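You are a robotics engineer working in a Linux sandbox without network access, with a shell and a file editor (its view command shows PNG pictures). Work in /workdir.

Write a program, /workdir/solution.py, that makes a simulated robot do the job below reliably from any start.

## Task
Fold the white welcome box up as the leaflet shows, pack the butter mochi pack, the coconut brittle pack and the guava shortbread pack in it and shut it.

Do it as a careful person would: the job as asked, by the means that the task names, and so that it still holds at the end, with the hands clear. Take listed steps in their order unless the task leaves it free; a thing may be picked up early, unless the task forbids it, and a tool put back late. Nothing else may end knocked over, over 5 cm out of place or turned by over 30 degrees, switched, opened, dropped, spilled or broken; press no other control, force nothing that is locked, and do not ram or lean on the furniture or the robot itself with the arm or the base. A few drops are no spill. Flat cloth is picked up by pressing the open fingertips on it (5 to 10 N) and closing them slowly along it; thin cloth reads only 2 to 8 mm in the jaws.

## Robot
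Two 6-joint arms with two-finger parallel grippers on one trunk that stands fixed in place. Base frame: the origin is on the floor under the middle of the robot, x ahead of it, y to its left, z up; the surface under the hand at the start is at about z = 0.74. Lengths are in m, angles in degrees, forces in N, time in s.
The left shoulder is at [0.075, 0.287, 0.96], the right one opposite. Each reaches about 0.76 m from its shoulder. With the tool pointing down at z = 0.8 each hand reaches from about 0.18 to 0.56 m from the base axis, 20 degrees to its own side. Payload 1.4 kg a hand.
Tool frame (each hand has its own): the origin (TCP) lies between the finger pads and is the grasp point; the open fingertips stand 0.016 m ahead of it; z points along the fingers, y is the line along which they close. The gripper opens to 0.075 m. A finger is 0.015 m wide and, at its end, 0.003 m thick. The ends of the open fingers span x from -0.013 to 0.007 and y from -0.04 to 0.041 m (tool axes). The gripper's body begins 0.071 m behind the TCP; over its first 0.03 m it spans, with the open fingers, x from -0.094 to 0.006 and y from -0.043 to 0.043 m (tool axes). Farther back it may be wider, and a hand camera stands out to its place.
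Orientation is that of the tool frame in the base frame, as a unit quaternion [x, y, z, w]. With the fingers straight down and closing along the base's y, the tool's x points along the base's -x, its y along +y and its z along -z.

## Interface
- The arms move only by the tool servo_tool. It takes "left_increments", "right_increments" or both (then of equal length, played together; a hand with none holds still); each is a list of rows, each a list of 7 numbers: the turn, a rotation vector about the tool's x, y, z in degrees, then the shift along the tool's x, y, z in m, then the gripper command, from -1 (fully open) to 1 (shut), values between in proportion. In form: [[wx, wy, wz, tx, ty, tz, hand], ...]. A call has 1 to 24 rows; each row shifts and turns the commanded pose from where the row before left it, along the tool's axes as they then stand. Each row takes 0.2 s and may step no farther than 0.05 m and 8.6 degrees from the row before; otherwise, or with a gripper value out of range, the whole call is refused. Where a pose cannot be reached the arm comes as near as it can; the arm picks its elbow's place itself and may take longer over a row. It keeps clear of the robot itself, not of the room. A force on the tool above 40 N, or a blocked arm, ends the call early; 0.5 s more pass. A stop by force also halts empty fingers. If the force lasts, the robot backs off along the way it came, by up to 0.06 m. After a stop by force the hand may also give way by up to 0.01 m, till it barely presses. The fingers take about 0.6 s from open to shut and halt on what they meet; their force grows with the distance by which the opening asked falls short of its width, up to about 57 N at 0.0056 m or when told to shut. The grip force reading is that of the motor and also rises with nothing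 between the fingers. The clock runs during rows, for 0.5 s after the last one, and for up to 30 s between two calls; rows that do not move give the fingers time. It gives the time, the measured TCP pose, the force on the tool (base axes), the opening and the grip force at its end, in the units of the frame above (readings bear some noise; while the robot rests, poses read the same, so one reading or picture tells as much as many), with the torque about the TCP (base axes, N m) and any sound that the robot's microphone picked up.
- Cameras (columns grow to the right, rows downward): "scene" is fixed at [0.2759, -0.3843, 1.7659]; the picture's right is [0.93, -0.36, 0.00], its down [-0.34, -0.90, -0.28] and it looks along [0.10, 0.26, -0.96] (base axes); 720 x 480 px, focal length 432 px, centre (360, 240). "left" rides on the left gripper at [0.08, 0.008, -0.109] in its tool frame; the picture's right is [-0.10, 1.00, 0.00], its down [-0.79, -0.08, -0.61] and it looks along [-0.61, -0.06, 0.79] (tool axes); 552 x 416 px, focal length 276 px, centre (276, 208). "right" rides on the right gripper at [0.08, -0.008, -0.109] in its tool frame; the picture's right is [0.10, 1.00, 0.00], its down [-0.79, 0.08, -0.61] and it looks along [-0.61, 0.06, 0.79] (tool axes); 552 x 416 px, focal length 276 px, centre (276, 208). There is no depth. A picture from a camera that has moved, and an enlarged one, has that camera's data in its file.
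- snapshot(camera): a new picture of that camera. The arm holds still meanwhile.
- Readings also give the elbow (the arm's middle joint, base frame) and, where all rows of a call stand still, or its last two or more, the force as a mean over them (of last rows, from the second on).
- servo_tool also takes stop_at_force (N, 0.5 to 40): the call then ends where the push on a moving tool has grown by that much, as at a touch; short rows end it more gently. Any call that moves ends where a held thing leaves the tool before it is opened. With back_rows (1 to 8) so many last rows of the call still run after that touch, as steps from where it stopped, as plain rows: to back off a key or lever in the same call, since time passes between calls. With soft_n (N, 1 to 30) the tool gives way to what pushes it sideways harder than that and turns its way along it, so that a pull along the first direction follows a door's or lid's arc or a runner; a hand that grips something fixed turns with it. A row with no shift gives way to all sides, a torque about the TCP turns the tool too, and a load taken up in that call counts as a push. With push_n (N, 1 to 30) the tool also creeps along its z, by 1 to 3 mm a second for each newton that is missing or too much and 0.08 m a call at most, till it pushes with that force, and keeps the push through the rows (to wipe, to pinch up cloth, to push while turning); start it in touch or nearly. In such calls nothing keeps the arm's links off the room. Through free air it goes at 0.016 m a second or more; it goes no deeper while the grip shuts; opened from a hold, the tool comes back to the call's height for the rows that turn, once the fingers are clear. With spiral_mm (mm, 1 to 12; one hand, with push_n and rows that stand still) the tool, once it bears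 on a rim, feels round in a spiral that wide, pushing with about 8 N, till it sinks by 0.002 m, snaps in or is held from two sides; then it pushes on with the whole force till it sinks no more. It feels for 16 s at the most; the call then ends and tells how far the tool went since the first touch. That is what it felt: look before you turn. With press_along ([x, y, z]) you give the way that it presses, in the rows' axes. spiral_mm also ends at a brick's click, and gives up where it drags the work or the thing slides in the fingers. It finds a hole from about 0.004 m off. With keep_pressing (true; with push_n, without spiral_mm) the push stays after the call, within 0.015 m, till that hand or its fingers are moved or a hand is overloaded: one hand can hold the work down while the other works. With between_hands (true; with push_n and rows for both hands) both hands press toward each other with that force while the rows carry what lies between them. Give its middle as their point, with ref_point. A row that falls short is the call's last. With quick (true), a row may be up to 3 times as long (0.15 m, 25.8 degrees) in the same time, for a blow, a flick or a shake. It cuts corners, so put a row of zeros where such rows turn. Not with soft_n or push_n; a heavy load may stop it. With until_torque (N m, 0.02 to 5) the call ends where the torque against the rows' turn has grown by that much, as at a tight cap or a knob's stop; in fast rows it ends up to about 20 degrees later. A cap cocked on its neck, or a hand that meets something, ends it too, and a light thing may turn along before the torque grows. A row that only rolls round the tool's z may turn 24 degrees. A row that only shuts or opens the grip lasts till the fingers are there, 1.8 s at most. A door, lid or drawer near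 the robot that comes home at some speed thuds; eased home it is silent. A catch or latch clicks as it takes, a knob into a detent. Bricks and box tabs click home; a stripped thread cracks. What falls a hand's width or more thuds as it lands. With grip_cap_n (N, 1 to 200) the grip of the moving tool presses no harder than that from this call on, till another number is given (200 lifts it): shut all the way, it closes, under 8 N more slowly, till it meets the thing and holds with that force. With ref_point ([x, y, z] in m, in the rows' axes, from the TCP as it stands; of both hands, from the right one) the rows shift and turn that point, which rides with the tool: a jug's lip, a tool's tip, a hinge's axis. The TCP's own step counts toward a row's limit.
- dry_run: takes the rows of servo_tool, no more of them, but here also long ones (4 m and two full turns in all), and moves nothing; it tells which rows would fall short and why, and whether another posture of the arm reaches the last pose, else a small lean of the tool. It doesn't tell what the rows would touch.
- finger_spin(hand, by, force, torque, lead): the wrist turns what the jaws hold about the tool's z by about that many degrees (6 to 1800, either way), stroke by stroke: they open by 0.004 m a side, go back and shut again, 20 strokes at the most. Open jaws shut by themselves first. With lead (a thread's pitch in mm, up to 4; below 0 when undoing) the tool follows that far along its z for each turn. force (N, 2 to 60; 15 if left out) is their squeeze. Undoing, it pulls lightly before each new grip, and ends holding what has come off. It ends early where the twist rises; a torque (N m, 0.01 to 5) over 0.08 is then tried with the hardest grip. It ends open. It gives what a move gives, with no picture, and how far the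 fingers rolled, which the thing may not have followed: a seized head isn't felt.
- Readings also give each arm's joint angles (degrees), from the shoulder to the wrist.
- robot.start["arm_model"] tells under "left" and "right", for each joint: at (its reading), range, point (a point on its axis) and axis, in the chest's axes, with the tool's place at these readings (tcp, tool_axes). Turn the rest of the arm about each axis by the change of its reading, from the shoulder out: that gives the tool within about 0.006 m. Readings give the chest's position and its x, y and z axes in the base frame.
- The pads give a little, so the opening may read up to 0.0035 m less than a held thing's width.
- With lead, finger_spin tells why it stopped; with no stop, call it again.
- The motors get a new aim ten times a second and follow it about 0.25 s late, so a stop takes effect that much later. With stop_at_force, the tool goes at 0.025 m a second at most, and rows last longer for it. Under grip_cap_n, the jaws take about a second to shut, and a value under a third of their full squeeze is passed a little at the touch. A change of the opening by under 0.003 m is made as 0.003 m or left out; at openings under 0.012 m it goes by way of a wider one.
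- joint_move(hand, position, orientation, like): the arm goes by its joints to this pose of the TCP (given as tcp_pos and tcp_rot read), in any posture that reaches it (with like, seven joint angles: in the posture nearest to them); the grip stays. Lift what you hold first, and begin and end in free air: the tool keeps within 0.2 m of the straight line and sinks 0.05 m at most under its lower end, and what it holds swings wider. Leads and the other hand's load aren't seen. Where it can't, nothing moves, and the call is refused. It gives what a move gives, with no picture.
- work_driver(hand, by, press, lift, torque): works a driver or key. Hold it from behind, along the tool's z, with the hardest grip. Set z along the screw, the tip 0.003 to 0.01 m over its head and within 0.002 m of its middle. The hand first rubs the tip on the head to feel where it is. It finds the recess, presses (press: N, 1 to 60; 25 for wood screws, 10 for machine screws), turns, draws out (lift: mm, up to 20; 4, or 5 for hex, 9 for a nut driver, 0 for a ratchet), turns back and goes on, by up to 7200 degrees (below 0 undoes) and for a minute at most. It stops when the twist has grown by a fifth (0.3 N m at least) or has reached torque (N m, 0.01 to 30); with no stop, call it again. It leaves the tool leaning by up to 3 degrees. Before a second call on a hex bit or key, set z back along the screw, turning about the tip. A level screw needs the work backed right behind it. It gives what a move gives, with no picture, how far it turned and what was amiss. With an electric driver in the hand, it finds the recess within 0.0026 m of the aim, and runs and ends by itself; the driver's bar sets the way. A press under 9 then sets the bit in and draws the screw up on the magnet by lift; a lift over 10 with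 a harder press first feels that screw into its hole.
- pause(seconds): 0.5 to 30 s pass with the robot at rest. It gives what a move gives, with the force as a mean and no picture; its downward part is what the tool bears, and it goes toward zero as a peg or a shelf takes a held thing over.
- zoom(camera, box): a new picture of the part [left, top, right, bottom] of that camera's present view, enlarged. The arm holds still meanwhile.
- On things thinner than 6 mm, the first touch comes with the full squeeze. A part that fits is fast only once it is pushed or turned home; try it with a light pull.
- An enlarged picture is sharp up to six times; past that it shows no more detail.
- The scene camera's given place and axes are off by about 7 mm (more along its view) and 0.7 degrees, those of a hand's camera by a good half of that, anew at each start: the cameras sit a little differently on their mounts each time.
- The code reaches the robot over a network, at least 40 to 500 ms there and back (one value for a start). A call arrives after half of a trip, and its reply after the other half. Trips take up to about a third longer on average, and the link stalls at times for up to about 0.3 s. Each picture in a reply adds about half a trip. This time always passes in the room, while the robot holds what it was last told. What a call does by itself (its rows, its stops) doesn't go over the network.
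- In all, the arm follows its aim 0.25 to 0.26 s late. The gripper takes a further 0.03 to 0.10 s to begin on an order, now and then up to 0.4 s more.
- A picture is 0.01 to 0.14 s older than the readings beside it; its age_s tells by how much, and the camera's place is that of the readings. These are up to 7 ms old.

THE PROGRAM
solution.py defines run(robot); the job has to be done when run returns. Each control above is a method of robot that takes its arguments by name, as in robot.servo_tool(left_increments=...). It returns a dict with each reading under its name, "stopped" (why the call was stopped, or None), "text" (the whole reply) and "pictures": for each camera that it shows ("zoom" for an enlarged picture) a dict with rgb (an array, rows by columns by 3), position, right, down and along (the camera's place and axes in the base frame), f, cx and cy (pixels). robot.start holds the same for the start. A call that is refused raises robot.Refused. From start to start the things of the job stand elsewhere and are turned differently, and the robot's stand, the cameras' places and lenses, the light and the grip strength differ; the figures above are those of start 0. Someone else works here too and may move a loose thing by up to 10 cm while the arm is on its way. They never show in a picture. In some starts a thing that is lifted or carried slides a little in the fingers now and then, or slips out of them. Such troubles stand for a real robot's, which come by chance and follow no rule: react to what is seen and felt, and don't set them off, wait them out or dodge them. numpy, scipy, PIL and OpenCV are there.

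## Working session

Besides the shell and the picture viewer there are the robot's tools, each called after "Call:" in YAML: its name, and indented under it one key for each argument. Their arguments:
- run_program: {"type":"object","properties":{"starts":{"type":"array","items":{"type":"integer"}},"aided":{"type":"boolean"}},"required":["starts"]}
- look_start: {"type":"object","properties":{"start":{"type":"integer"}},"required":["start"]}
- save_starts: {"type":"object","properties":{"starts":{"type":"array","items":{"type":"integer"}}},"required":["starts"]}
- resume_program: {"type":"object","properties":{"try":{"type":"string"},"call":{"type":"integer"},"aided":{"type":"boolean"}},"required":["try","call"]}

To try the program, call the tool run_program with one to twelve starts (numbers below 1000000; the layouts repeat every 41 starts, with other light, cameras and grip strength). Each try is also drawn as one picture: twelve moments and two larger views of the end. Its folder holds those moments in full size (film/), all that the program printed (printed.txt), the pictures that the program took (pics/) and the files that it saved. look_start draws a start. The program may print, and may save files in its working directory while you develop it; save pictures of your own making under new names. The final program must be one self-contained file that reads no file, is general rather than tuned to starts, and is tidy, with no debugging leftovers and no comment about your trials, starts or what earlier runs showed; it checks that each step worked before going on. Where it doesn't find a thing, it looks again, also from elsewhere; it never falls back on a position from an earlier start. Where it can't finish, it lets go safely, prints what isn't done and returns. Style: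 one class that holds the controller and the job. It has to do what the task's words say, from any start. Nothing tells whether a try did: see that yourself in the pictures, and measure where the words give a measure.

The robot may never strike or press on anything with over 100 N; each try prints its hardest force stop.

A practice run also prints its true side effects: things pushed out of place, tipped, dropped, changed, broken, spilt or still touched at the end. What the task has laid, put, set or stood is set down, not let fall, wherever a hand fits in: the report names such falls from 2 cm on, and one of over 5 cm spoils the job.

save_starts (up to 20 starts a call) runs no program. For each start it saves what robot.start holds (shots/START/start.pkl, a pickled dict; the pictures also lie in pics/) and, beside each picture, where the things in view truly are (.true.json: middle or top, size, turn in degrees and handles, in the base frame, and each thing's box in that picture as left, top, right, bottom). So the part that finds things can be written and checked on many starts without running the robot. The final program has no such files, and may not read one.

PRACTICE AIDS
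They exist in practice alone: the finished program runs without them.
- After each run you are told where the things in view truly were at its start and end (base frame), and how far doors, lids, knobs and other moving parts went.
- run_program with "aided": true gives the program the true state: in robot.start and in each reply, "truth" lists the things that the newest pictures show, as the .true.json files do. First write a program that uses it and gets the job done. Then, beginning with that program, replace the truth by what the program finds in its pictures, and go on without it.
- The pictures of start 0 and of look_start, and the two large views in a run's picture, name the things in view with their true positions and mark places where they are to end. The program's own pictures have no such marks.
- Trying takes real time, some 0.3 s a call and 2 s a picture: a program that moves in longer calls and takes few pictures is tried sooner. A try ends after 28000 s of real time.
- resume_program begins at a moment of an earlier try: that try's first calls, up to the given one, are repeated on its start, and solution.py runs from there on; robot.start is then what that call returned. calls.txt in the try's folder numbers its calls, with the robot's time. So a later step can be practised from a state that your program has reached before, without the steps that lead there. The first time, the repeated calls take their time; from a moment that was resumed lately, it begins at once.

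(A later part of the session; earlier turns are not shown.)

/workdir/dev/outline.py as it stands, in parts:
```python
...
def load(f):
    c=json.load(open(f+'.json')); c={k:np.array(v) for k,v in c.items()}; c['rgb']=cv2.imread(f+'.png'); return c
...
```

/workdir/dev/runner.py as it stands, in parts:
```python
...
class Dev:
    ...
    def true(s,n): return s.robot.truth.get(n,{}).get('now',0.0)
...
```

```bash
cd /workdir; ls; ls dev; wc -l dev/*.py; cat dev/job.py
```

```text
ckpt
dev
pics
runs
shots
solution.py
start0
__pycache__
geo.py
job.py
kin.py
lib.py
mont.py
off.py
outline.py
reach.py
rect.py
runner.py
top.py
   21 dev/geo.py
  409 dev/job.py
   32 dev/kin.py
  171 dev/lib.py
   10 dev/mont.py
    6 dev/off.py
   20 dev/outline.py
   28 dev/reach.py
   14 dev/rect.py
   55 dev/runner.py
   13 dev/top.py
  779 total
"""Fold the welcome box, pack the three packs in it and shut it."""
import cv2
import numpy as np
from scipy.spatial.transform import Rotation

HANDS = ("left", "right")
UP = np.array([0.0, 0.0, 1.0])
MM = 0.001
TABLE = 0.74
TIP = 0.016                      # the fingertips stand this far ahead of the TCP
JOINTS = [0, 1, 3, 4, 5, 6]      # the readings that belong to real joints
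STIFFNESS = np.array([350.0, 400.0, 300.0, 20.0, 22.0, 20.0])   # N m per radian

# Creases of the blank in its own frame (mm; y from the front wall to the lid):
# parent panel, a point on the crease, direction to the free edge, depth of the panel.
CREASES = {
    "right side": ("base", (86.5, 0), (1, 0), 47.5),
    "left side": ("base", (-86.5, 0), (-1, 0), 47.5),
    "right front ear": ("right side", (110, -88.3), (0, -1), 60),
    "left front ear": ("left side", (-110, -88.3), (0, -1), 60),
    "right back ear": ("right side", (110, 88.3), (0, 1), 55),
    "left back ear": ("left side", (-110, 88.3), (0, 1), 55),
    "front wall": ("base", (0, -91.5), (0, -1), 48.2),
    "wall top": ("front wall", (0, -139.7), (0, -1), 6.7),
    "inner wall": ("wall top", (0, -146.4), (0, -1), 46),
    "back wall": ("base", (0, 91.5), (0, 1), 48.1),
    "lid": ("back wall", (0, 139.6), (0, 1), 172.7),
    "right lid wing": ("lid", (82.2, 225), (1, 0), 39.4),
    "left lid wing": ("lid", (-82.2, 225), (-1, 0), 39.4),
    "lid flap": ("lid", (0, 312.3), (0, 1), 39.4),
}


def unit(v):
    return np.asarray(v, float) / np.linalg.norm(v)


def turn(axis, degrees):
    return Rotation.from_rotvec(unit(axis) * np.radians(degrees)).as_matrix()


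def frame(z, x):
    """The orientation with this z axis and its x axis as near to x as can be."""
    z = unit(z)
    x = unit(x - z * (z @ x))
    return np.stack([x, np.cross(z, x), z], 1)


def sin(degrees):
    return np.sin(np.radians(degrees))


def cos(degrees):
    return np.cos(np.radians(degrees))


def wrap(degrees):
    return (degrees + 180) % 360 - 180


def finger_points():
    """Points on the two shut fingers, in the tool's axes, from the middle of their tips."""
    back = np.arange(0, 0.07, 0.002)
    return np.array([(x, side * (0.003 + 0.21 * b), -b) for b in back
                     for x in (0.007, -0.008 - 0.7 * b) for side in (-1, 1)])


class BoxPacker:
    def __init__(self, robot):
        self.robot = robot
        self.reading = robot.start
        chest = np.array(robot.start["chest position"])
        self.arms = {}
        for hand in HANDS:
            model = robot.start["arm_model"][hand]
            axes = np.array(model["axis"])[JOINTS]
            self.arms[hand] = dict(
                at=np.radians(np.array(model["at"])[JOINTS]),
                range=np.radians(np.array(model["range"])[JOINTS]),
                point=np.array(model["point"])[JOINTS] + chest,
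                axis=axes / np.linalg.norm(axes, axis=1)[:, None],
                tcp=np.array(model["tcp"]) + chest,
                rot=Rotation.from_matrix(np.array(model["tool_axes"]).T).as_matrix())
        self.command = {hand: self.pose(hand) for hand in HANDS}
        self.opening = {hand: 75.0 for hand in HANDS}
        self.centre = None
        self.yaw = None
        self.angle = {name: 0.0 for name in CREASES}

    # ---------------------------------------------------------------- the arms

    def pose(self, hand):
        return (np.array(self.reading[hand + "_tcp_pos"]),
                Rotation.from_quat(self.reading[hand + "_tcp_rot"]).as_matrix())

    def joints(self, hand):
        return np.radians(np.array(self.reading[hand + "_joint angles"])[JOINTS])

    def width(self, hand):
        return self.reading[hand + "_grip_width"] / MM

    def force(self, hand):
        return np.array(self.reading[hand + "_force"])

    def forward(self, hand, q):
        """Place and orientation of the tool, and a point on each joint's axis with that axis."""
        arm = self.arms[hand]
        turns = Rotation.from_rotvec(arm["axis"] * (q - arm["at"])[:, None]).as_matrix()
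        rot, shift, points, axes = np.eye(3), np.zeros(3), [], []
        for point, axis, step in zip(arm["point"], arm["axis"], turns):
            points.append(rot @ point + shift)
            axes.append(rot @ axis)
            shift = shift + rot @ (point - step @ point)
            rot = rot @ step
        return rot @ arm["tcp"] + shift, rot @ arm["rot"], np.array(points), np.array(axes)

    def inverse(self, hand, p, rot, q=None):
        """Joint angles for a pose, and how far inside their ranges they are (below 0: out of reach)."""
        arm = self.arms[hand]
        low, high = arm["range"].T
        seeds = [q] if q is not None else [arm["at"] * [1, 1, 1, 1, 1, 0] + [0, 0, 0, 0, 0, roll]
                                           for roll in (0, 1.4, -1.4)]
        for q in seeds:
            for _ in range(40):
                now, now_rot, points, axes = self.forward(hand, q)
                error = np.r_[p - now, 0.2 * Rotation.from_matrix(rot @ now_rot.T).as_rotvec()]
                if np.linalg.norm(error) < 1e-4:
                    return q, np.degrees(np.minimum(q - low, high - q).min())
                jacobian = np.vstack([np.cross(axes, now - points).T, 0.2 * axes.T])
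                step = jacobian.T @ np.linalg.solve(jacobian @ jacobian.T + 1e-4 * np.eye(6), error)
                q = np.clip(q + step * min(1, 0.4 / np.abs(step).max()), low, high)
        return q, -np.linalg.norm(error) / MM

    def room(self, hand, poses):
        """The least margin of the joints along these poses, in degrees."""
        q, least = None, 180
        for pose in poses:
            q, margin = self.inverse(hand, pose[0], pose[1], q)
            least = min(least, margin)
        return least

    def within_reach(self, hand, p, rot, seed=None):
        """The place nearest to p, toward the shoulder, that the tool can take, with its joint angles."""
        back = unit((self.shoulder(hand) - p) * [1, 1, 0])
        for nearer in np.arange(0, 0.12, 0.012):
            q, margin = self.inverse(hand, p + back * nearer, rot, seed)
            if margin > 2:
                return p + back * nearer, q
        return p, self.inverse(hand, p, rot, seed)[0]

    def bearing(self, hand, p, rot, force, at=None):
        """The command that makes the soft arm push with this force while the tool is at (p, rot)."""
        q, _ = self.inverse(hand, p, rot, self.joints(hand))
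        now, now_rot, points, axes = self.forward(hand, q)
        at = p + rot[:, 2] * TIP if at is None else at
        torque = np.cross(axes, at + now - p - points) @ force
        bent, bent_rot, _, _ = self.forward(hand, q + torque / STIFFNESS)
        return p + bent - now, bent_rot @ now_rot.T @ rot

    def rows(self, hand, way, step, sweep, count):
        p0, rot0 = self.command[hand]
        rows = []
        for p, rot, *opening in way:
            if opening:
                self.opening[hand] = float(np.clip(opening[0], 0, 75))
            spin = Rotation.from_matrix(rot0.T @ rot).as_rotvec()
            n = int(max(count, np.ceil(np.linalg.norm(p - p0) / step),
                        np.ceil(np.degrees(np.linalg.norm(spin)) / sweep)))
            for i in range(n):
                here = rot0 @ Rotation.from_rotvec(spin * i / n).as_matrix()
                rows.append([float(v) for v in (*np.degrees(spin / n), *(here.T @ (p - p0) / n),
                                                1 - self.opening[hand] / 37.5)])
            p0, rot0 = p, rot
        self.command[hand] = (p0, rot0)
        return rows

    def move(self, ways, step=0.03, sweep=7.0, count=1, **options):
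        """Runs each hand through its list of (place, orientation[, opening]); False if it fell short."""
        rows = {hand: self.rows(hand, way, step, sweep, count) for hand, way in ways.items()}
        length = max(len(r) for r in rows.values())
        for r in rows.values():
            r += [[0.0] * 6 + r[-1][6:]] * (length - len(r))
        for first in range(0, length, 24):
            self.reading = self.robot.servo_tool(
                **{hand + "_increments": r[first:first + 24] for hand, r in rows.items()}, **options)
            short = [hand for hand in rows
                     if self.reading["stopped"] or hand + " hand out of reach" in self.reading["text"]]
            if short:
                self.command.update({hand: self.pose(hand) for hand in short})
                return False
        return True

    def shift(self, hand, by, **options):
        p, rot = self.command[hand]
        return self.move({hand: [(p + by, rot)]}, **options)

    def jaws(self, hand, opening, **options):
        return self.move({hand: [(*self.command[hand], opening)]}, **options)

    def travel(self, hand, p, rot, opening, height=0.86):
        """Goes up to a free height, across with the wrist turning the way it can, and down to the pose."""
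        p0, rot0 = self.command[hand]
        start, q0 = self.within_reach(hand, np.r_[p0[:2], max(p0[2], height)], rot0, self.joints(hand))
        end, q1 = self.within_reach(hand, np.r_[p[:2], max(p[2], height)], rot)
        n = int(max(1, np.ceil(np.degrees(np.abs(q1 - q0).max()) / 12)))
        way = [(start, rot0)]
        for s in np.arange(1, n) / n:
            way.append((start + s * (end - start), self.forward(hand, q0 + s * (q1 - q0))[1], opening))
        way += [(end, rot, opening), (p, rot)]
        return self.move({hand: way}, step=0.035, sweep=8, grip_cap_n=200) or self.move({hand: [(p, rot, opening)]})

    def touch(self, hand, depth=22, step=1.2):
        """Lowers the hand till it bears on something; gives the TCP's height at the first touch."""
        for _ in range(int(depth / step)):
            self.shift(hand, -UP * step * MM)
            if self.force(hand)[2] > 8:
                return self.pose(hand)[0][2] + 0.2 * MM * (self.force(hand)[2] - 3)
        raise RuntimeError("the %s hand found nothing under it" % hand)

    def shoulder(self, hand):
        return self.arms[hand]["point"][0] * [1, 1, 0]

    def park(self, hand):
        side = 1 if hand == "left" else -1
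        self.travel(hand, np.array([0.25, side * 0.42, 0.97]), frame(-UP, np.array([-1.0, -side * 0.5, 0])), 75)

    # ---------------------------------------------------------------- the box

    def axes(self):
        return turn(UP, self.yaw)

    def at(self, x, y, z=0.0):
        """A point of the box's frame (mm) in the base frame."""
        return np.r_[self.centre, TABLE] + self.axes() @ np.array([x, y, z]) * MM

    def along(self, x, y, z=0.0):
        return self.axes() @ unit([x, y, z])

    def slide(self, centre, yaw):
        """Slides the flat blank over the table with two fingertips pressed on its base."""
        hand = "right"
        for _ in range(3):
            way, spin = np.r_[centre - self.centre, 0], wrap(yaw - self.yaw)
            length = np.linalg.norm(way)
            if length < 14 * MM:
                return
            spin = np.clip(spin * 1.3, -0.4 * length / MM, 0.4 * length / MM)
            rot = frame(-UP, self.along(1, 0))
            p = self.at(25, 0, 3) + UP * TIP
            self.travel(hand, p + UP * 5 * MM, rot, 75)
            p[2] = self.touch(hand)
            self.move({hand: [self.bearing(hand, p, rot, -20 * UP)]})
            push = 9 * way / length - 20 * UP
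            goal = p + way * 1.15
            self.move({hand: [self.bearing(hand, p + (goal - p) * s, turn(UP, spin * s) @ rot, push)
                              for s in np.linspace(0, 1, 7)]}, count=2)
            for _ in range(3):
                lag = (goal - self.pose(hand)[0]) @ way / length
                if lag > 4 * MM:
                    self.shift(hand, way / length * lag, step=0.008)
            self.lift(hand)
            self.look()

    def carry(self, centre, yaw):
        """Moves the box over the table by the side wall that faces the robot."""
        hand = "right"
        for _ in range(3):
            way, spin = np.r_[centre - self.centre, 0], wrap(yaw - self.yaw)
            if np.linalg.norm(way) < 8 * MM and abs(spin) < 4:
                return
            p, middle = self.at(88.5, 0, 18) + UP * TIP, self.at(0, 0)

            def poses(side):
                return [(middle + way * s + turn(UP, spin * s) @ (p - middle),
                         turn(UP, spin * s) @ frame(-UP, self.along(0, side))) for s in np.linspace(0, 1, 6)]

            path = max(map(poses, (1, -1)), key=lambda way: self.room(hand, way))
            self.travel(hand, p + self.along(1, 0) * 4 * MM, path[0][1], 45)
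            self.move({hand: [(*path[0], 0)]}, count=6, grip_cap_n=25)
            if self.width(hand) > 1:
                self.move({hand: path}, step=0.012, sweep=4)
            self.jaws(hand, 30, count=2, grip_cap_n=200)
            self.lift(hand)
            self.look()

    def lift(self, hand, by=60):
        """Takes the load off a pressing hand where it stands, then raises it."""
        p, rot = self.pose(hand)
        top, _ = self.within_reach(hand, p + UP * by * MM, rot, self.joints(hand))
        self.move({hand: [(p + UP * 2 * MM, rot), (p + UP * 8 * MM, rot), (top, rot)]}, count=2)

    def pinch(self, name, valley, inward, depth, lean_to, offset=0.0):
        """Takes a panel between its free edge and its crease and rocks it up; True once it is bent right over."""
        hand = "right"
        angle = self.panel_angle(name)
        flat = angle < 6
        axis = np.cross(UP, inward)
        reach = depth * max(cos(angle), 0)
        inset = 2 if flat else 7
        opening = min(75, max(30, inset + reach + 9))

        def pose(lean, width, pivot, upright):
            rot = turn(axis, lean) @ upright
            middle = pivot - turn(axis, lean) @ inward * width / 2 * MM
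            corner = 0.007 if upright[2, 0] < -0.1 else -0.008 if upright[2, 0] > 0.1 else 0.0
            return middle - rot @ [corner, 0, TIP], rot

        pivot = valley + inward * inset * MM
        choices = []
        for pitch in (0, 8, -8) if flat else (0, 12, -12, 24, -24):
            for side in (1, -1):
                upright = turn(inward, pitch) @ frame(-UP, side * axis)
                point = pivot + side * axis * offset * MM
                poses = [pose(-11 if flat else 0, opening, point, upright), pose(lean_to, reach, point, upright)]
                choices.append((min(self.room(hand, poses), 4) - abs(pitch) / 20 + 0.01 * self.room(hand, poses[:1]), len(choices), point, upright))
        _, _, pivot, upright = max(choices)
        start = 0.0
        if flat:
            heights = []
            for lean in (-11, 5):
                p, rot = pose(lean, opening, pivot, upright)
                above = UP * (4 - min(0, opening * sin(lean) + 3)) * MM
                if heights:
                    self.move({hand: [(self.command[hand][0] + UP * 8 * MM, rot), (p + above, rot)]})
                else:
                    self.travel(hand, p + above, rot, opening)
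                heights.append(self.touch(hand) - p[2])
            start = np.clip(-11 + np.degrees((heights[0] - heights[1]) / (opening * MM)), -11, 4)
            pivot = pivot + UP * heights[1]
            self.note(name, "level at %.1f, height %.1f" % (start, heights[1] / MM))
        else:
            p, rot = pose(start, opening, pivot, upright)
            self.travel(hand, p + UP * 5 * MM, rot, opening)
            pivot = pivot + UP * (self.touch(hand) - p[2])
        load = 28 if flat else 22
        sink = 0.0

        def press(lean, **options):
            nonlocal sink
            p, rot = pose(lean, self.width(hand) - 0.5, pivot - UP * sink, upright)
            push = load * (0.2 * inward * (lean > start + 1) - UP)
            self.move({hand: [self.bearing(hand, p, rot, push, pivot)]}, sweep=4.5, **options)
            sink = np.clip(sink + 0.1 * MM * (load - self.force(hand)[2]), -3 * MM, 5 * MM)
            self.trace(name, lean)

        press(start)
        self.opening[hand] = 0
        for _ in range(7):
            before = self.width(hand)
            press(start, count=3, grip_cap_n=14 if flat else 10)
            if before - self.width(hand) < 1:
                break
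        for lean in np.linspace(start, lean_to, int((lean_to - start) / 6) + 2)[1:]:
            press(lean)
            if self.width(hand) < 1:
                break
        gripped = 1 < self.width(hand) < 12
        if gripped:
            press(lean_to, count=4, grip_cap_n=30)
            load = 10
            for lean in np.linspace(lean_to, -4, 6)[1:]:
                press(lean)
        width = self.width(hand)
        wider = width + 22
        self.move({hand: [(*pose(lean, width, pivot + UP * 2 * MM, upright), width)]}, grip_cap_n=200)
        self.move({hand: [(*pose(lean, wider - 12 * gripped, pivot + UP * 4 * MM, upright), wider)]}, count=3)
        self.lift(hand)
        self.trace(name, None)
        return gripped

    def panel_angle(self, name):
        if name == "wall top":
            return self.angle["wall top"] + self.angle["inner wall"]
        return self.angle[name]

    def crease(self, name, lean_to=44, offset=0.0):
        """Folds a panel that lies on the table up and bends it over, so that it stays standing."""
        _, point, outward, depth = CREASES[name]
        if name == "wall top":
            depth += CREASES["inner wall"][3]
        for _ in range(8):
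            first = self.panel_angle(name) < 6
            bent = self.pinch(name, self.at(*point, 3), -self.along(*outward), depth, 34 if first else lean_to, offset)
            self.look()
            if bent and self.panel_angle(name) > 62:
                return
        raise RuntimeError("the %s would not fold up" % name)

    def note(self, *words):
        pass

    def trace(self, name, lean):
        pass

    def lay_square(self):
        self.look()
        self.park("left")
        self.slide(np.array([max(self.edge + 0.11, 0.385), self.centre[1]]), 180)

    def near_side(self):
        self.row = self.centre[1]
        self.crease("right side")

    def far_side(self):
        self.carry(np.array([0.39, self.row]), 180)
        self.crease("left side")

    def steps(self):
        return [self.lay_square, self.near_side, self.far_side]
```

```bash
cd /workdir; cat dev/runner.py; cat dev/off.py; cat solution.py; ls runs | tail -8
```

```text
import pickle, glob, os, numpy as np
np.set_printoptions(precision=3,suppress=True,linewidth=200)
class Proxy:
    def __init__(s,r): s._r=r; s.n=0; s.start=r.start; s.Refused=r.Refused; s.truth={}; s.eat(r.start); s.last=''
    def eat(s,rep):
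        for t in rep.get('truth',[]): s.truth[t['name'].replace('white welcome box','').strip() or 'box']=t
        if 't' in rep: s.t=rep['t']
    def __getattr__(s,k):
        f=getattr(s._r,k)
        def g(**kw):
            s.n+=1; rep=f(**kw); s.eat(rep)
            ex=[l for l in rep.get('text','').split('\n') if k=='servo_tool' and not l.startswith(tuple(h+x for h in ('left','right') for x in ('_',' joints allow'))+('t:','chest','stops so'))]
            for l in ex:
                l=l.replace('hand out of reach, approached as far as the arm can','').replace('(1 is at the shoulder)','').replace('; the commanded pose is now the measured one','').replace('(the readings are from after the stop)','')
                if l[-50:-30]!=s.last or 'stopped' in l: print(' >>%d'%s.n,l[:100])
                s.last=l[-50:-30]
            return rep
        return g
def short(n): return ''.join(w[0] for w in n.split())
class Dev:
    verbose=True
    def note(s,*w): print('  ',*w)
    def true(s,n): return s.robot.truth.get(n,{}).get('now',0.0)
    def trace(s,name,lean):
        if not s.verbose: return
        a=s.true(name)+(s.true('inner wall') if name=='wall top' else 0)
        if lean is None: print('| rest %.0f'%a)
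        else: print('%d:%.0f/w%.0f/F%.0f'%(lean,a,s.width('right'),s.force('right')[2]),end=' ')
    def state(s,tag=''):
        T=s.robot.truth; b=T['box']
        print(tag,'[%d] t%.0f'%(s.robot.n,s.robot.t),b['centre'][:2],b['yaw'],'tilt %d'%b['tilt'] if b['tilt'] else '',' '.join('%s=%.0f'%(short(n),t['now']) for n,t in sorted(T.items()) if abs(t.get('now',0))>1.5))
    def save(s,step):
        d={k:v for k,v in s.__dict__.items() if k!='robot'}; d['_n']=s.robot.n; d['_step']=step; d['_truth']=s.robot.truth
        pickle.dump(d,open('/workdir/ckpt/t%.1f_%s.pkl'%(s.robot.t,key(s.reading)),'wb'))
    def load(s):
        st=s.robot.start; d=pickle.load(open('/workdir/ckpt/t%.1f_%s.pkl'%(st['t'],key(st)),'rb'))
        s.robot.n=d.pop('_n'); step=d.pop('_step'); s.robot.truth={**d.pop('_truth'),**s.robot.truth}; s.__dict__.update(d); return step
def key(r): return '%d'%round(r['right_tcp_pos'][1]*100+100)
class Aided(Dev):
    def look(s,*a,**k):
        T=s.robot.truth; s.centre=np.array(T['box']['centre'][:2]); s.yaw=T['box']['yaw']
        if not hasattr(s,'edge'): s.edge=s.centre[0]-0.185
        for n in s.angle: s.angle[n]=s.true(n)
def drive(cls,robot,until=None,first=None):
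    p=Proxy(robot)
    if robot.start['t']>0:
        j=cls.__new__(cls); j.robot=p; k=j.load(); names=[f.__name__ for f in j.steps()]
        k=names.index(first) if first else names.index(k)+1
    else: j=cls(p); k=0
    for f in j.steps()[k:]:
        try: f()
        except RuntimeError as e: print('FAIL',e); j.state(); break
        j.pause_mark=None; j.shift('right',np.zeros(3)); j.save(f.__name__); j.state('== '+f.__name__)
        if f.__name__==until: break
    return j
import sys,pickle; sys.path.insert(0,'/workdir/dev')
from job import *
np.set_printoptions(precision=3,suppress=True,linewidth=200)
class R: pass
def offline(n=5,cls=BoxPacker):
    r=R(); r.start=pickle.load(open(f'/workdir/shots/{n}/start.pkl','rb')); return cls(r)
import sys; sys.path.insert(0,'/workdir/dev')
from job import *; from runner import *
class J(Aided,BoxPacker): pass
def run(robot): drive(J,robot)
022_start5
023_start5
024_start5
025_start5
026_start5
027_start5
028_start5
029_start5
```

```bash
cd /workdir; ls runs/029_start5 runs/029_start5/film pics start0 start0/pics; ls shots/5 shots/5/pics; python3 -c "
import json;d=json.load(open('shots/5/pics/000_scene.true.json'))
for t in d: print(t)"
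```

```text
pics:
a.png
m0.png
m1.png
m12.png
m18.png
m6.png
outline.png
rect.png
tops.png

runs/029_start5:
calls.txt
film
film.png
pics
printed.txt
solution.py

runs/029_start5/film:
00_0s.png
01_18s.png
02_40s.png
03_61s.png
04_86s.png
05_103s.png
06_129s.png
07_153s.png
08_193s.png
09_227s.png
10_287s.png
11_335s.png

start0:
pics

start0/pics:
000_left.json
000_left.png
000_right.json
000_right.png
000_scene.json
000_scene.png
shots/5:
pics
start.pkl

shots/5/pics:
000_left.json
000_left.png
000_left.true.json
000_right.json
000_right.png
000_right.true.json
000_scene.json
000_scene.png
000_scene.true.json
time_s
things
```

View /workdir/start0/pics/000_scene.png

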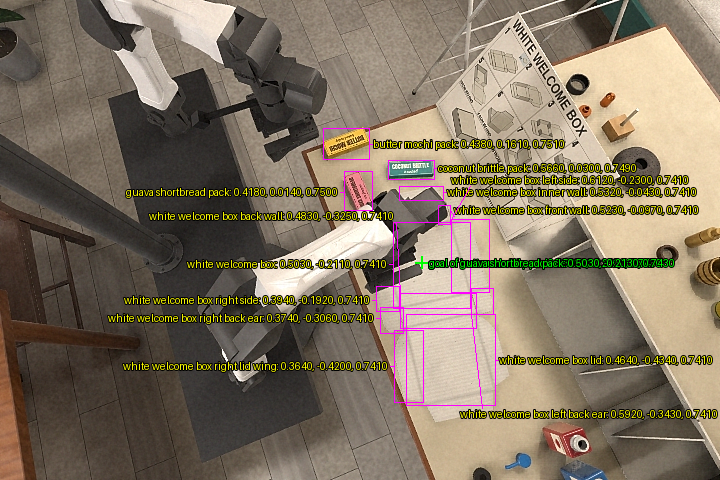

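View /workdir/runs/029_start5/film.png

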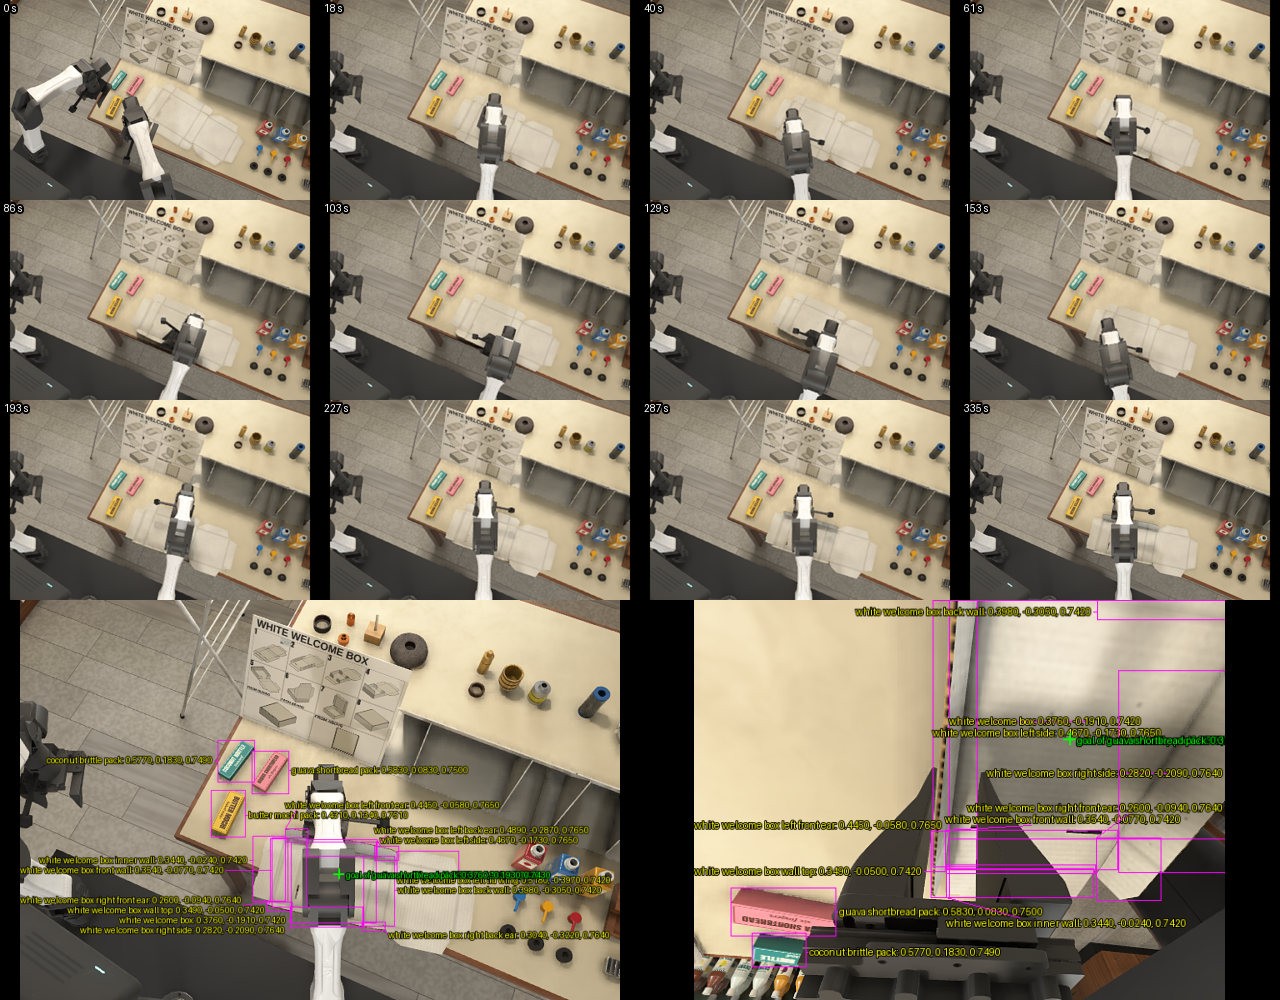

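```bash
cd /workdir; python3 -c "
import json;d=json.load(open('shots/5/pics/000_scene.true.json'))
for t in d['things']: print(t)"; cat dev/lib.py | sed -n 60,171p; ls runs/*/pics | head -50
```

```text
{'name': 'white welcome box', 'centre': [0.519, -0.19, 0.741], 'size': [0.173, 0.183, 0.003], 'yaw': 170.0, 'tilt': 0, 'foot_top_z': [0.74, 0.743], 'box': [345, 225, 457, 333]}
{'name': 'butter mochi pack', 'centre': [0.431, 0.134, 0.751], 'size': [0.044, 0.115, 0.022], 'yaw': 91.0, 'tilt': 0, 'foot_top_z': [0.74, 0.762], 'box': [229, 228, 270, 284]}
{'name': 'white welcome box inside', 'top': [0.519, -0.191, 0.743], 'size': [0.146, 0.146], 'yaw': 170.0}
{'name': 'coconut brittle pack', 'centre': [0.577, 0.183, 0.749], 'size': [0.04, 0.115, 0.018], 'yaw': -99.0, 'tilt': 0, 'foot_top_z': [0.74, 0.758], 'box': [241, 168, 281, 218]}
{'name': 'guava shortbread pack', 'centre': [0.583, 0.083, 0.75], 'size': [0.042, 0.115, 0.02], 'yaw': -98.0, 'tilt': 0, 'foot_top_z': [0.74, 0.76], 'box': [278, 181, 322, 230]}
{'name': 'white welcome box right side', 'centre': [0.41, -0.171, 0.741], 'moves': 'turns', 'axis': [0.17, 0.99, 0.0], 'pivot': [0.434, -0.175, 0.741], 'now': 0.0, 'shut_open': [90.0, 0.0], 'box': [336, 288, 416, 351]}
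{'name': 'white welcome box right front ear', 'centre': [0.43, -0.056, 0.741], 'handles': [[0.438, -0.034, 0.741]], 'moves': 'turns', 'axis': [0.99, -0.17, 0.0], 'pivot': [0.424, -0.084, 0.741], 'now': -0.0, 'shut_open': [90.0, 0.0], 'box': [331, 281, 345, 295]}
{'name': 'white welcome box inner wall', 'centre': [0.547, -0.022, 0.741], 'handles': [[0.55, -0.007, 0.741]], 'moves': 'turns', 'axis': [0.99, -0.17, 0.0], 'pivot': [0.544, -0.045, 0.741], 'now': 0.0, 'shut_open': [90.0, 0.0], 'box': [312, 205, 365, 270]}
{'name': 'white welcome box right back ear', 'centre': [0.391, -0.285, 0.741], 'handles': [[0.392, -0.306, 0.741]], 'moves': 'turns', 'axis': [-0.99, 0.17, 0.0], 'pivot': [0.395, -0.258, 0.741], 'now': 0.0, 'shut_open': [90.0, 0.0], 'box': [405, 333, 437, 360]}
{'name': 'white welcome box wall top', 'centre': [0.543, -0.049, 0.741], 'moves': 'turns', 'axis': [0.99, -0.17, 0.0], 'pivot': [0.542, -0.052, 0.741], 'now': -0.0, 'shut_open': [90.0, 0.0], 'box': [326, 214, 368, 274]}
{'name': 'white welcome box front wall', 'centre': [0.538, -0.076, 0.741], 'moves': 'turns', 'axis': [0.99, -0.17, 0.0], 'pivot': [0.534, -0.099, 0.741], 'now': -0.0, 'shut_open': [90.0, 0.0], 'box': [328, 214, 387, 288]}
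{'name': 'white welcome box back wall', 'centre': [0.5, -0.304, 0.741], 'moves': 'turns', 'axis': [-0.99, 0.17, 0.0], 'pivot': [0.504, -0.28, 0.741], 'now': -0.0, 'shut_open': [90.0, 0.0], 'box': [417, 267, 477, 345]}
{'name': 'white welcome box right lid wing', 'centre': [0.382, -0.399, 0.741], 'handles': [[0.367, -0.408, 0.741]], 'moves': 'turns', 'axis': [0.17, 0.99, 0.0], 'pivot': [0.401, -0.399, 0.741], 'now': 0.0, 'shut_open': [90.0, 0.0], 'box': [439, 345, 508, 399]}
{'name': 'white welcome box left front ear', 'centre': [0.648, -0.092, 0.741], 'handles': [[0.642, -0.068, 0.741]], 'moves': 'turns', 'axis': [0.99, -0.17, 0.0], 'pivot': [0.644, -0.121, 0.741], 'now': -0.0, 'shut_open': [90.0, 0.0], 'box': [366, 201, 399, 225]}
        return {t['name'].replace('white welcome box','').strip() or 'box':t for t in rep.get('truth',[])}
    def ang(s,tag='',rep=None):
        T=s.truth(rep); b=T.get('box',{})
        print(tag,'t',s.st['t'],'box',b.get('centre'),b.get('yaw'),b.get('tilt'),' '.join('%s=%.0f'%(''.join(w[0] for w in n.split()),t['now']) for n,t in sorted(T.items()) if abs(t.get('now',0))>0.5))
    def boxframe(s,rep=None):
        b=s.truth(rep)['box']; y=np.radians(b['yaw'])
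        R=np.array([[np.cos(y),-np.sin(y),0],[np.sin(y),np.cos(y),0],[0,0,1]]); c=np.array([*b['centre'][:2],0.74])
        return (lambda x,y,z=0: c+R@np.array([x,y,z])/1000), R
def az(a,el=0):
    a,el=np.radians(a),np.radians(el); return np.array([np.cos(a)*np.cos(el),np.sin(a)*np.cos(el),np.sin(el)])
def tip(p,R,y=0,x=-0.002): return np.array(p)-R@np.array([x,y,0.016])
def Z(z): return np.array([0,0,z/1000])
def touch(b,h,depth=0.02,f=4,d=(0,0,-1),step=0.0012):
    p,R=b.cmd[h]
    st=b.go(**{h:[(p+np.array(d)*depth,)]},step=step,stop_at_force=f)
    return st['stopped']
def by(b,h,d,**kw): return b.go(**{h:[(b.cmd[h][0]+np.array(d)/1000,)]},**kw)
def press(b,h,F=8,step=1.5,mx=25,v=False):
    for i in range(int(mx/step)):
        by(b,h,[0,0,-step])
        if v: b.show(h)
        if b.st[h+'_force'][2]>F: return True
    print('no touch'); return False
K=np.array([350,400,300,20,22,20.])
def loaded(b,h,p,R,F,at=None):
    """command pose that makes the tool at (p,R) push with F"""
    A=b.arm[h]; q,e=A.ik(p,R,b.q(h)); pp,RR,Pj,Ax=A.fk(q,True)
    tau=np.cross(Ax,(pp+RR[:,2]*0.016 if at is None else at+pp-p)-Pj)@np.array(F)
    p2,R2=A.fk(q+tau/K)
    return p+p2-pp,R2@RR.T@R
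def taus(b,h):
    A=b.arm[h]; q=b.q(h); p,RR,Pj,Ax=A.fk(q,True); pm,Rm=b.pose(h); pc,Rc=b.cmd[h]
    qc,e=A.ik(p+pc-pm,Rc@Rm.T@RR,q)
    tau=np.cross(Ax,p-Pj)@np.array(b.st[h+'_force'])+Ax@np.array(b.st[h+'_wrist_torque'])
    print('   dq',np.degrees(q-qc).round(2),'tau',tau.round(2))
def rot(ax,deg): return Rot.from_rotvec(np.array(ax)/np.linalg.norm(ax)*np.radians(deg)).as_matrix()
def about(pose,c,Q): return c+Q@(pose[0]-c),Q@pose[1]
def G(w): return float(np.clip(1-2*w/75,-1,1))
def pinch(b,h,edge,d,xdir,cap=14,Fz=28,pitch=0,yaw=0,gap=5,W=75,angles=None,part='right side',v=False,phi0=-1.3):
    """edge: point on the free edge at table level, d: unit vector from edge to hinge"""
    d=rot([0,0,1],yaw)@d
    ax=np.cross(d,[0,0,-1]); ax=ax if np.cross(ax,-d)[2]>0 else -ax
    x=ax if ax@xdir>0 else -ax
    R=frame(np.array([0,0,-1])*np.cos(np.radians(pitch))-x*np.sin(np.radians(pitch)),x)
    c=edge+d*(W/2-gap)/1000+Z(1.5)
    P=lambda phi,cc: about((tip(c,R,0,0.005 if pitch>5 else -0.008 if pitch<-5 else -0.002),R),cc,rot(ax,phi))
    p,R1=P(phi0,c)
    b.go(**{h:[(p+Z(30),R1,G(W)),(p+Z(4),R1)]},grip_cap_n=200)
    press(b,h,6,1); dz=b.pose(h)[0][2]-p[2]+0.0005
    phi=phi0
    for i in range(4):
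        p,R1=P(phi,c); b.go(**{h:[loaded(b,h,p+[0,0,dz],R1,[0,0,-Fz])]})
        T=np.array(b.st[h+'_wrist_torque'])@ax
        if abs(T+0.1)<0.4: break
        phi+=np.clip((T+0.1)/0.6,-1.5,1.5)
    b.go(**{h:[(None,None,1)]},grip_cap_n=cap)
    w0=b.st[h+'_grip_width']; cB=c+d*(w0/2+0.002); out=[]
    for a in angles or (3,6,8,10,12,14,16,19,22,25,28,32,36,40):
        w=b.st[h+'_grip_width']; p,R1=P(phi,c)
        b.go(**{h:[loaded(b,h,*about((p+d*(w0-w)/2+[0,0,dz],R1),cB,rot(ax,a)),[0,0,-Fz])]},n=2)
        out.append(b.truth()[part]['now'])
        if v: b.show(h)
        if out[-1]<a-3: break
    print('cap',cap,'pitch',pitch,'yaw',yaw,'W',W,'phi %.1f w0 %.1f'%(phi,w0*1000),out)
    return out
def drag(b,h,c_to,yaw_to,Fz=18,at=(0,0)):
    B,Rb=b.boxframe(); c=B(*at,3); x=Rb[:,0]
    R=frame([0,0,-1],x)
    p=tip(c,R)
    b.go(**{h:[(p+Z(60),R,-1),(p+Z(4),R)]},grip_cap_n=200)
    press(b,h,6,1); dz=b.pose(h)[0][2]-p[2]
    dy=(yaw_to-b.truth()['box']['yaw']+180)%360-180
    c0=B(0,0,0); sh=np.array([*c_to,c0[2]])-c0; way=[]
    for s in np.linspace(0,1,9):
        pp,RR=about((p+[0,0,dz],R),c0,rot([0,0,1],dy*s)); u=sh/np.linalg.norm(sh)
        way.append(loaded(b,h,pp+sh*s,RR,np.array([0,0,-Fz])+u*Fz*0.45*(s>0)))
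    b.go(**{h:way[:1]}); b.show(h); b.go(**{h:way[1:]},n=2); b.show(h)
    p,R=b.pose(h); b.go(**{h:[(p+Z(3),R),(p+Z(60),R)]}); b.ang('dragged')
def pin(b,h,part,hinge,d,L,xdir,top,cap=14,Fz=20,bb=20,steps=3,hold=0,gap=6,phi0=0,lean=0.3,v=False):
    """hinge point (table level), d unit vector from the edge toward the hinge"""
    th=np.radians(b.truth()[part]['now'])
    ax=np.cross(d,[0,0,-1]); ax=ax if np.cross(ax,-d)[2]>0 else -ax
    x=ax if ax@xdir>0 else -ax
    R0=frame([0,0,-1],x); cB=hinge+d*bb/1000+Z(3)
    def P(phi,w,dz=0):
        Q=rot(ax,phi); R=Q@R0
        return tip(cB+Q@(-d)*w/2000,R)+[0,0,dz],R
    W=min(75,bb+L*np.cos(th)+gap)
    p,R=P(phi0,W)
    b.go(**{h:[(p+Z(50),R,G(W)),(p+Z(4),R)]},grip_cap_n=200)
    press(b,h,6,1); dz=b.pose(h)[0][2]-p[2]+0.0005
    b.go(**{h:[loaded(b,h,*P(phi0,W,dz),[0,0,-Fz])]})
    T=np.array(b.st[h+'_wrist_torque'])@ax
    b.go(**{h:[(None,None,1)]},grip_cap_n=cap,n=4); out=['T%.1f w%.1f'%(T,b.st[h+'_grip_width']*1000)]
    for a in np.linspace(phi0,top,steps+1)[1:].tolist()+[top]*hold:
        w=b.st[h+'_grip_width']*1000
        b.go(**{h:[loaded(b,h,*P(a,w-1,dz),Fz*(lean*d-[0,0,1]),cB)]},ang=5)
        out.append('%d/%.0f:%.1f w%.1f g%.0f F%.0f,%.0f'%(round(a),Rot.from_matrix(b.pose(h)[1]@R0.T).as_rotvec(degrees=True)@ax,b.truth()[part]['now'],b.st[h+'_grip_width']*1000,b.st[h+'_grip_force'],b.st[h+'_force'][2],b.st[h+'_force']@d))
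    p,R=b.pose(h); w=b.st[h+'_grip_width']*1000
    b.go(**{h:[(*P(top,w,dz+0.002),G(w))]},grip_cap_n=200)
    b.go(**{h:[(*P(top,min(75,w+25),dz+0.003),G(w+25))]},n=3)
    b.go(**{h:[(b.cmd[h][0]+Z(60)-d*0.01,R)]})
    print('cap',cap,'b',bb,out,'rest',b.truth()[part]['now']); b.ang()
SH={'left':np.array([0.06,0.3,0]),'right':np.array([0.06,-0.3,0])}
def hold(b,h,P,tilt=38,F=22,g=1,azi=None):
    u=(P-SH[h])*[1,1,0]; u/=np.linalg.norm(u)
    if azi is not None: u=az(azi)
    R=frame(u*np.sin(np.radians(tilt))-Z(1000)*np.cos(np.radians(tilt)),-u)
    p=tip(P,R,0,0.006)
    b.go(**{h:[(p+Z(80),R,g),(p+Z(6),R)]},grip_cap_n=200)
    press(b,h,6,1.5); pm=b.pose(h)[0]
    b.go(**{h:[loaded(b,h,pm,R,[0,0,-F])]},n=3); b.show(h)
runs/002_start2/pics:
000_left.json
000_left.png
000_right.json
000_right.png
000_scene.json
000_scene.png

runs/003_start2/pics:
000_left.json
000_left.png
000_right.json
000_right.png
000_scene.json
000_scene.png
004_scene.json
004_scene.png
005_zoom.json
005_zoom.png
006_zoom.json
006_zoom.png
007_zoom.json
007_zoom.png
008_zoom.json
008_zoom.png
009_zoom.json
009_zoom.png
010_zoom.json
010_zoom.png
011_zoom.json
011_zoom.png
012_zoom.json
012_zoom.png

runs/004_start2/pics:
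000_left.json
000_left.png
000_right.json
000_right.png
000_scene.json
000_scene.png
002_zoom.json
002_zoom.png
003_zoom.json
003_zoom.png
004_zoom.json
004_zoom.png
007_zoom.json
007_zoom.png
010_zoom.json
```

```bash
cd /workdir; python3 dev/mont.py pics/a.png 2 runs/003_start2/pics/00[5-8]_zoom.png; python3 -c "
from PIL import Image; print(Image.open('pics/a.png').size)"; cat dev/mont.py; cat runs/029_start5/calls.txt | tail -3 | cut -c1-300
```

```text
(1440, 960)
import sys, cv2, numpy as np
out=sys.argv[1]; cols=int(sys.argv[2]); fs=sys.argv[3:]
ims=[cv2.imread(f) for f in fs]
W=min(720,1500//cols); H=W*2//3
o=[]
for f,i in zip(fs,ims):
    s=min(W/i.shape[1],H/i.shape[0]); i=cv2.resize(i,None,fx=s,fy=s,interpolation=cv2.INTER_AREA)
    c=np.zeros((H,W,3),np.uint8); c[:i.shape[0],:i.shape[1]]=i[:H,:W]; cv2.putText(c,f.split('/')[-1][:-4],(4,16),0,0.5,(0,255,255),1); o.append(c)
while len(o)%cols: o.append(np.zeros_like(o[0]))
cv2.imwrite(out,np.vstack([np.hstack(o[i:i+cols]) for i in range(0,len(o),cols)]))
258 332.7 s servo_tool
259 334.5 s servo_tool
260 335.3 s servo_tool
```

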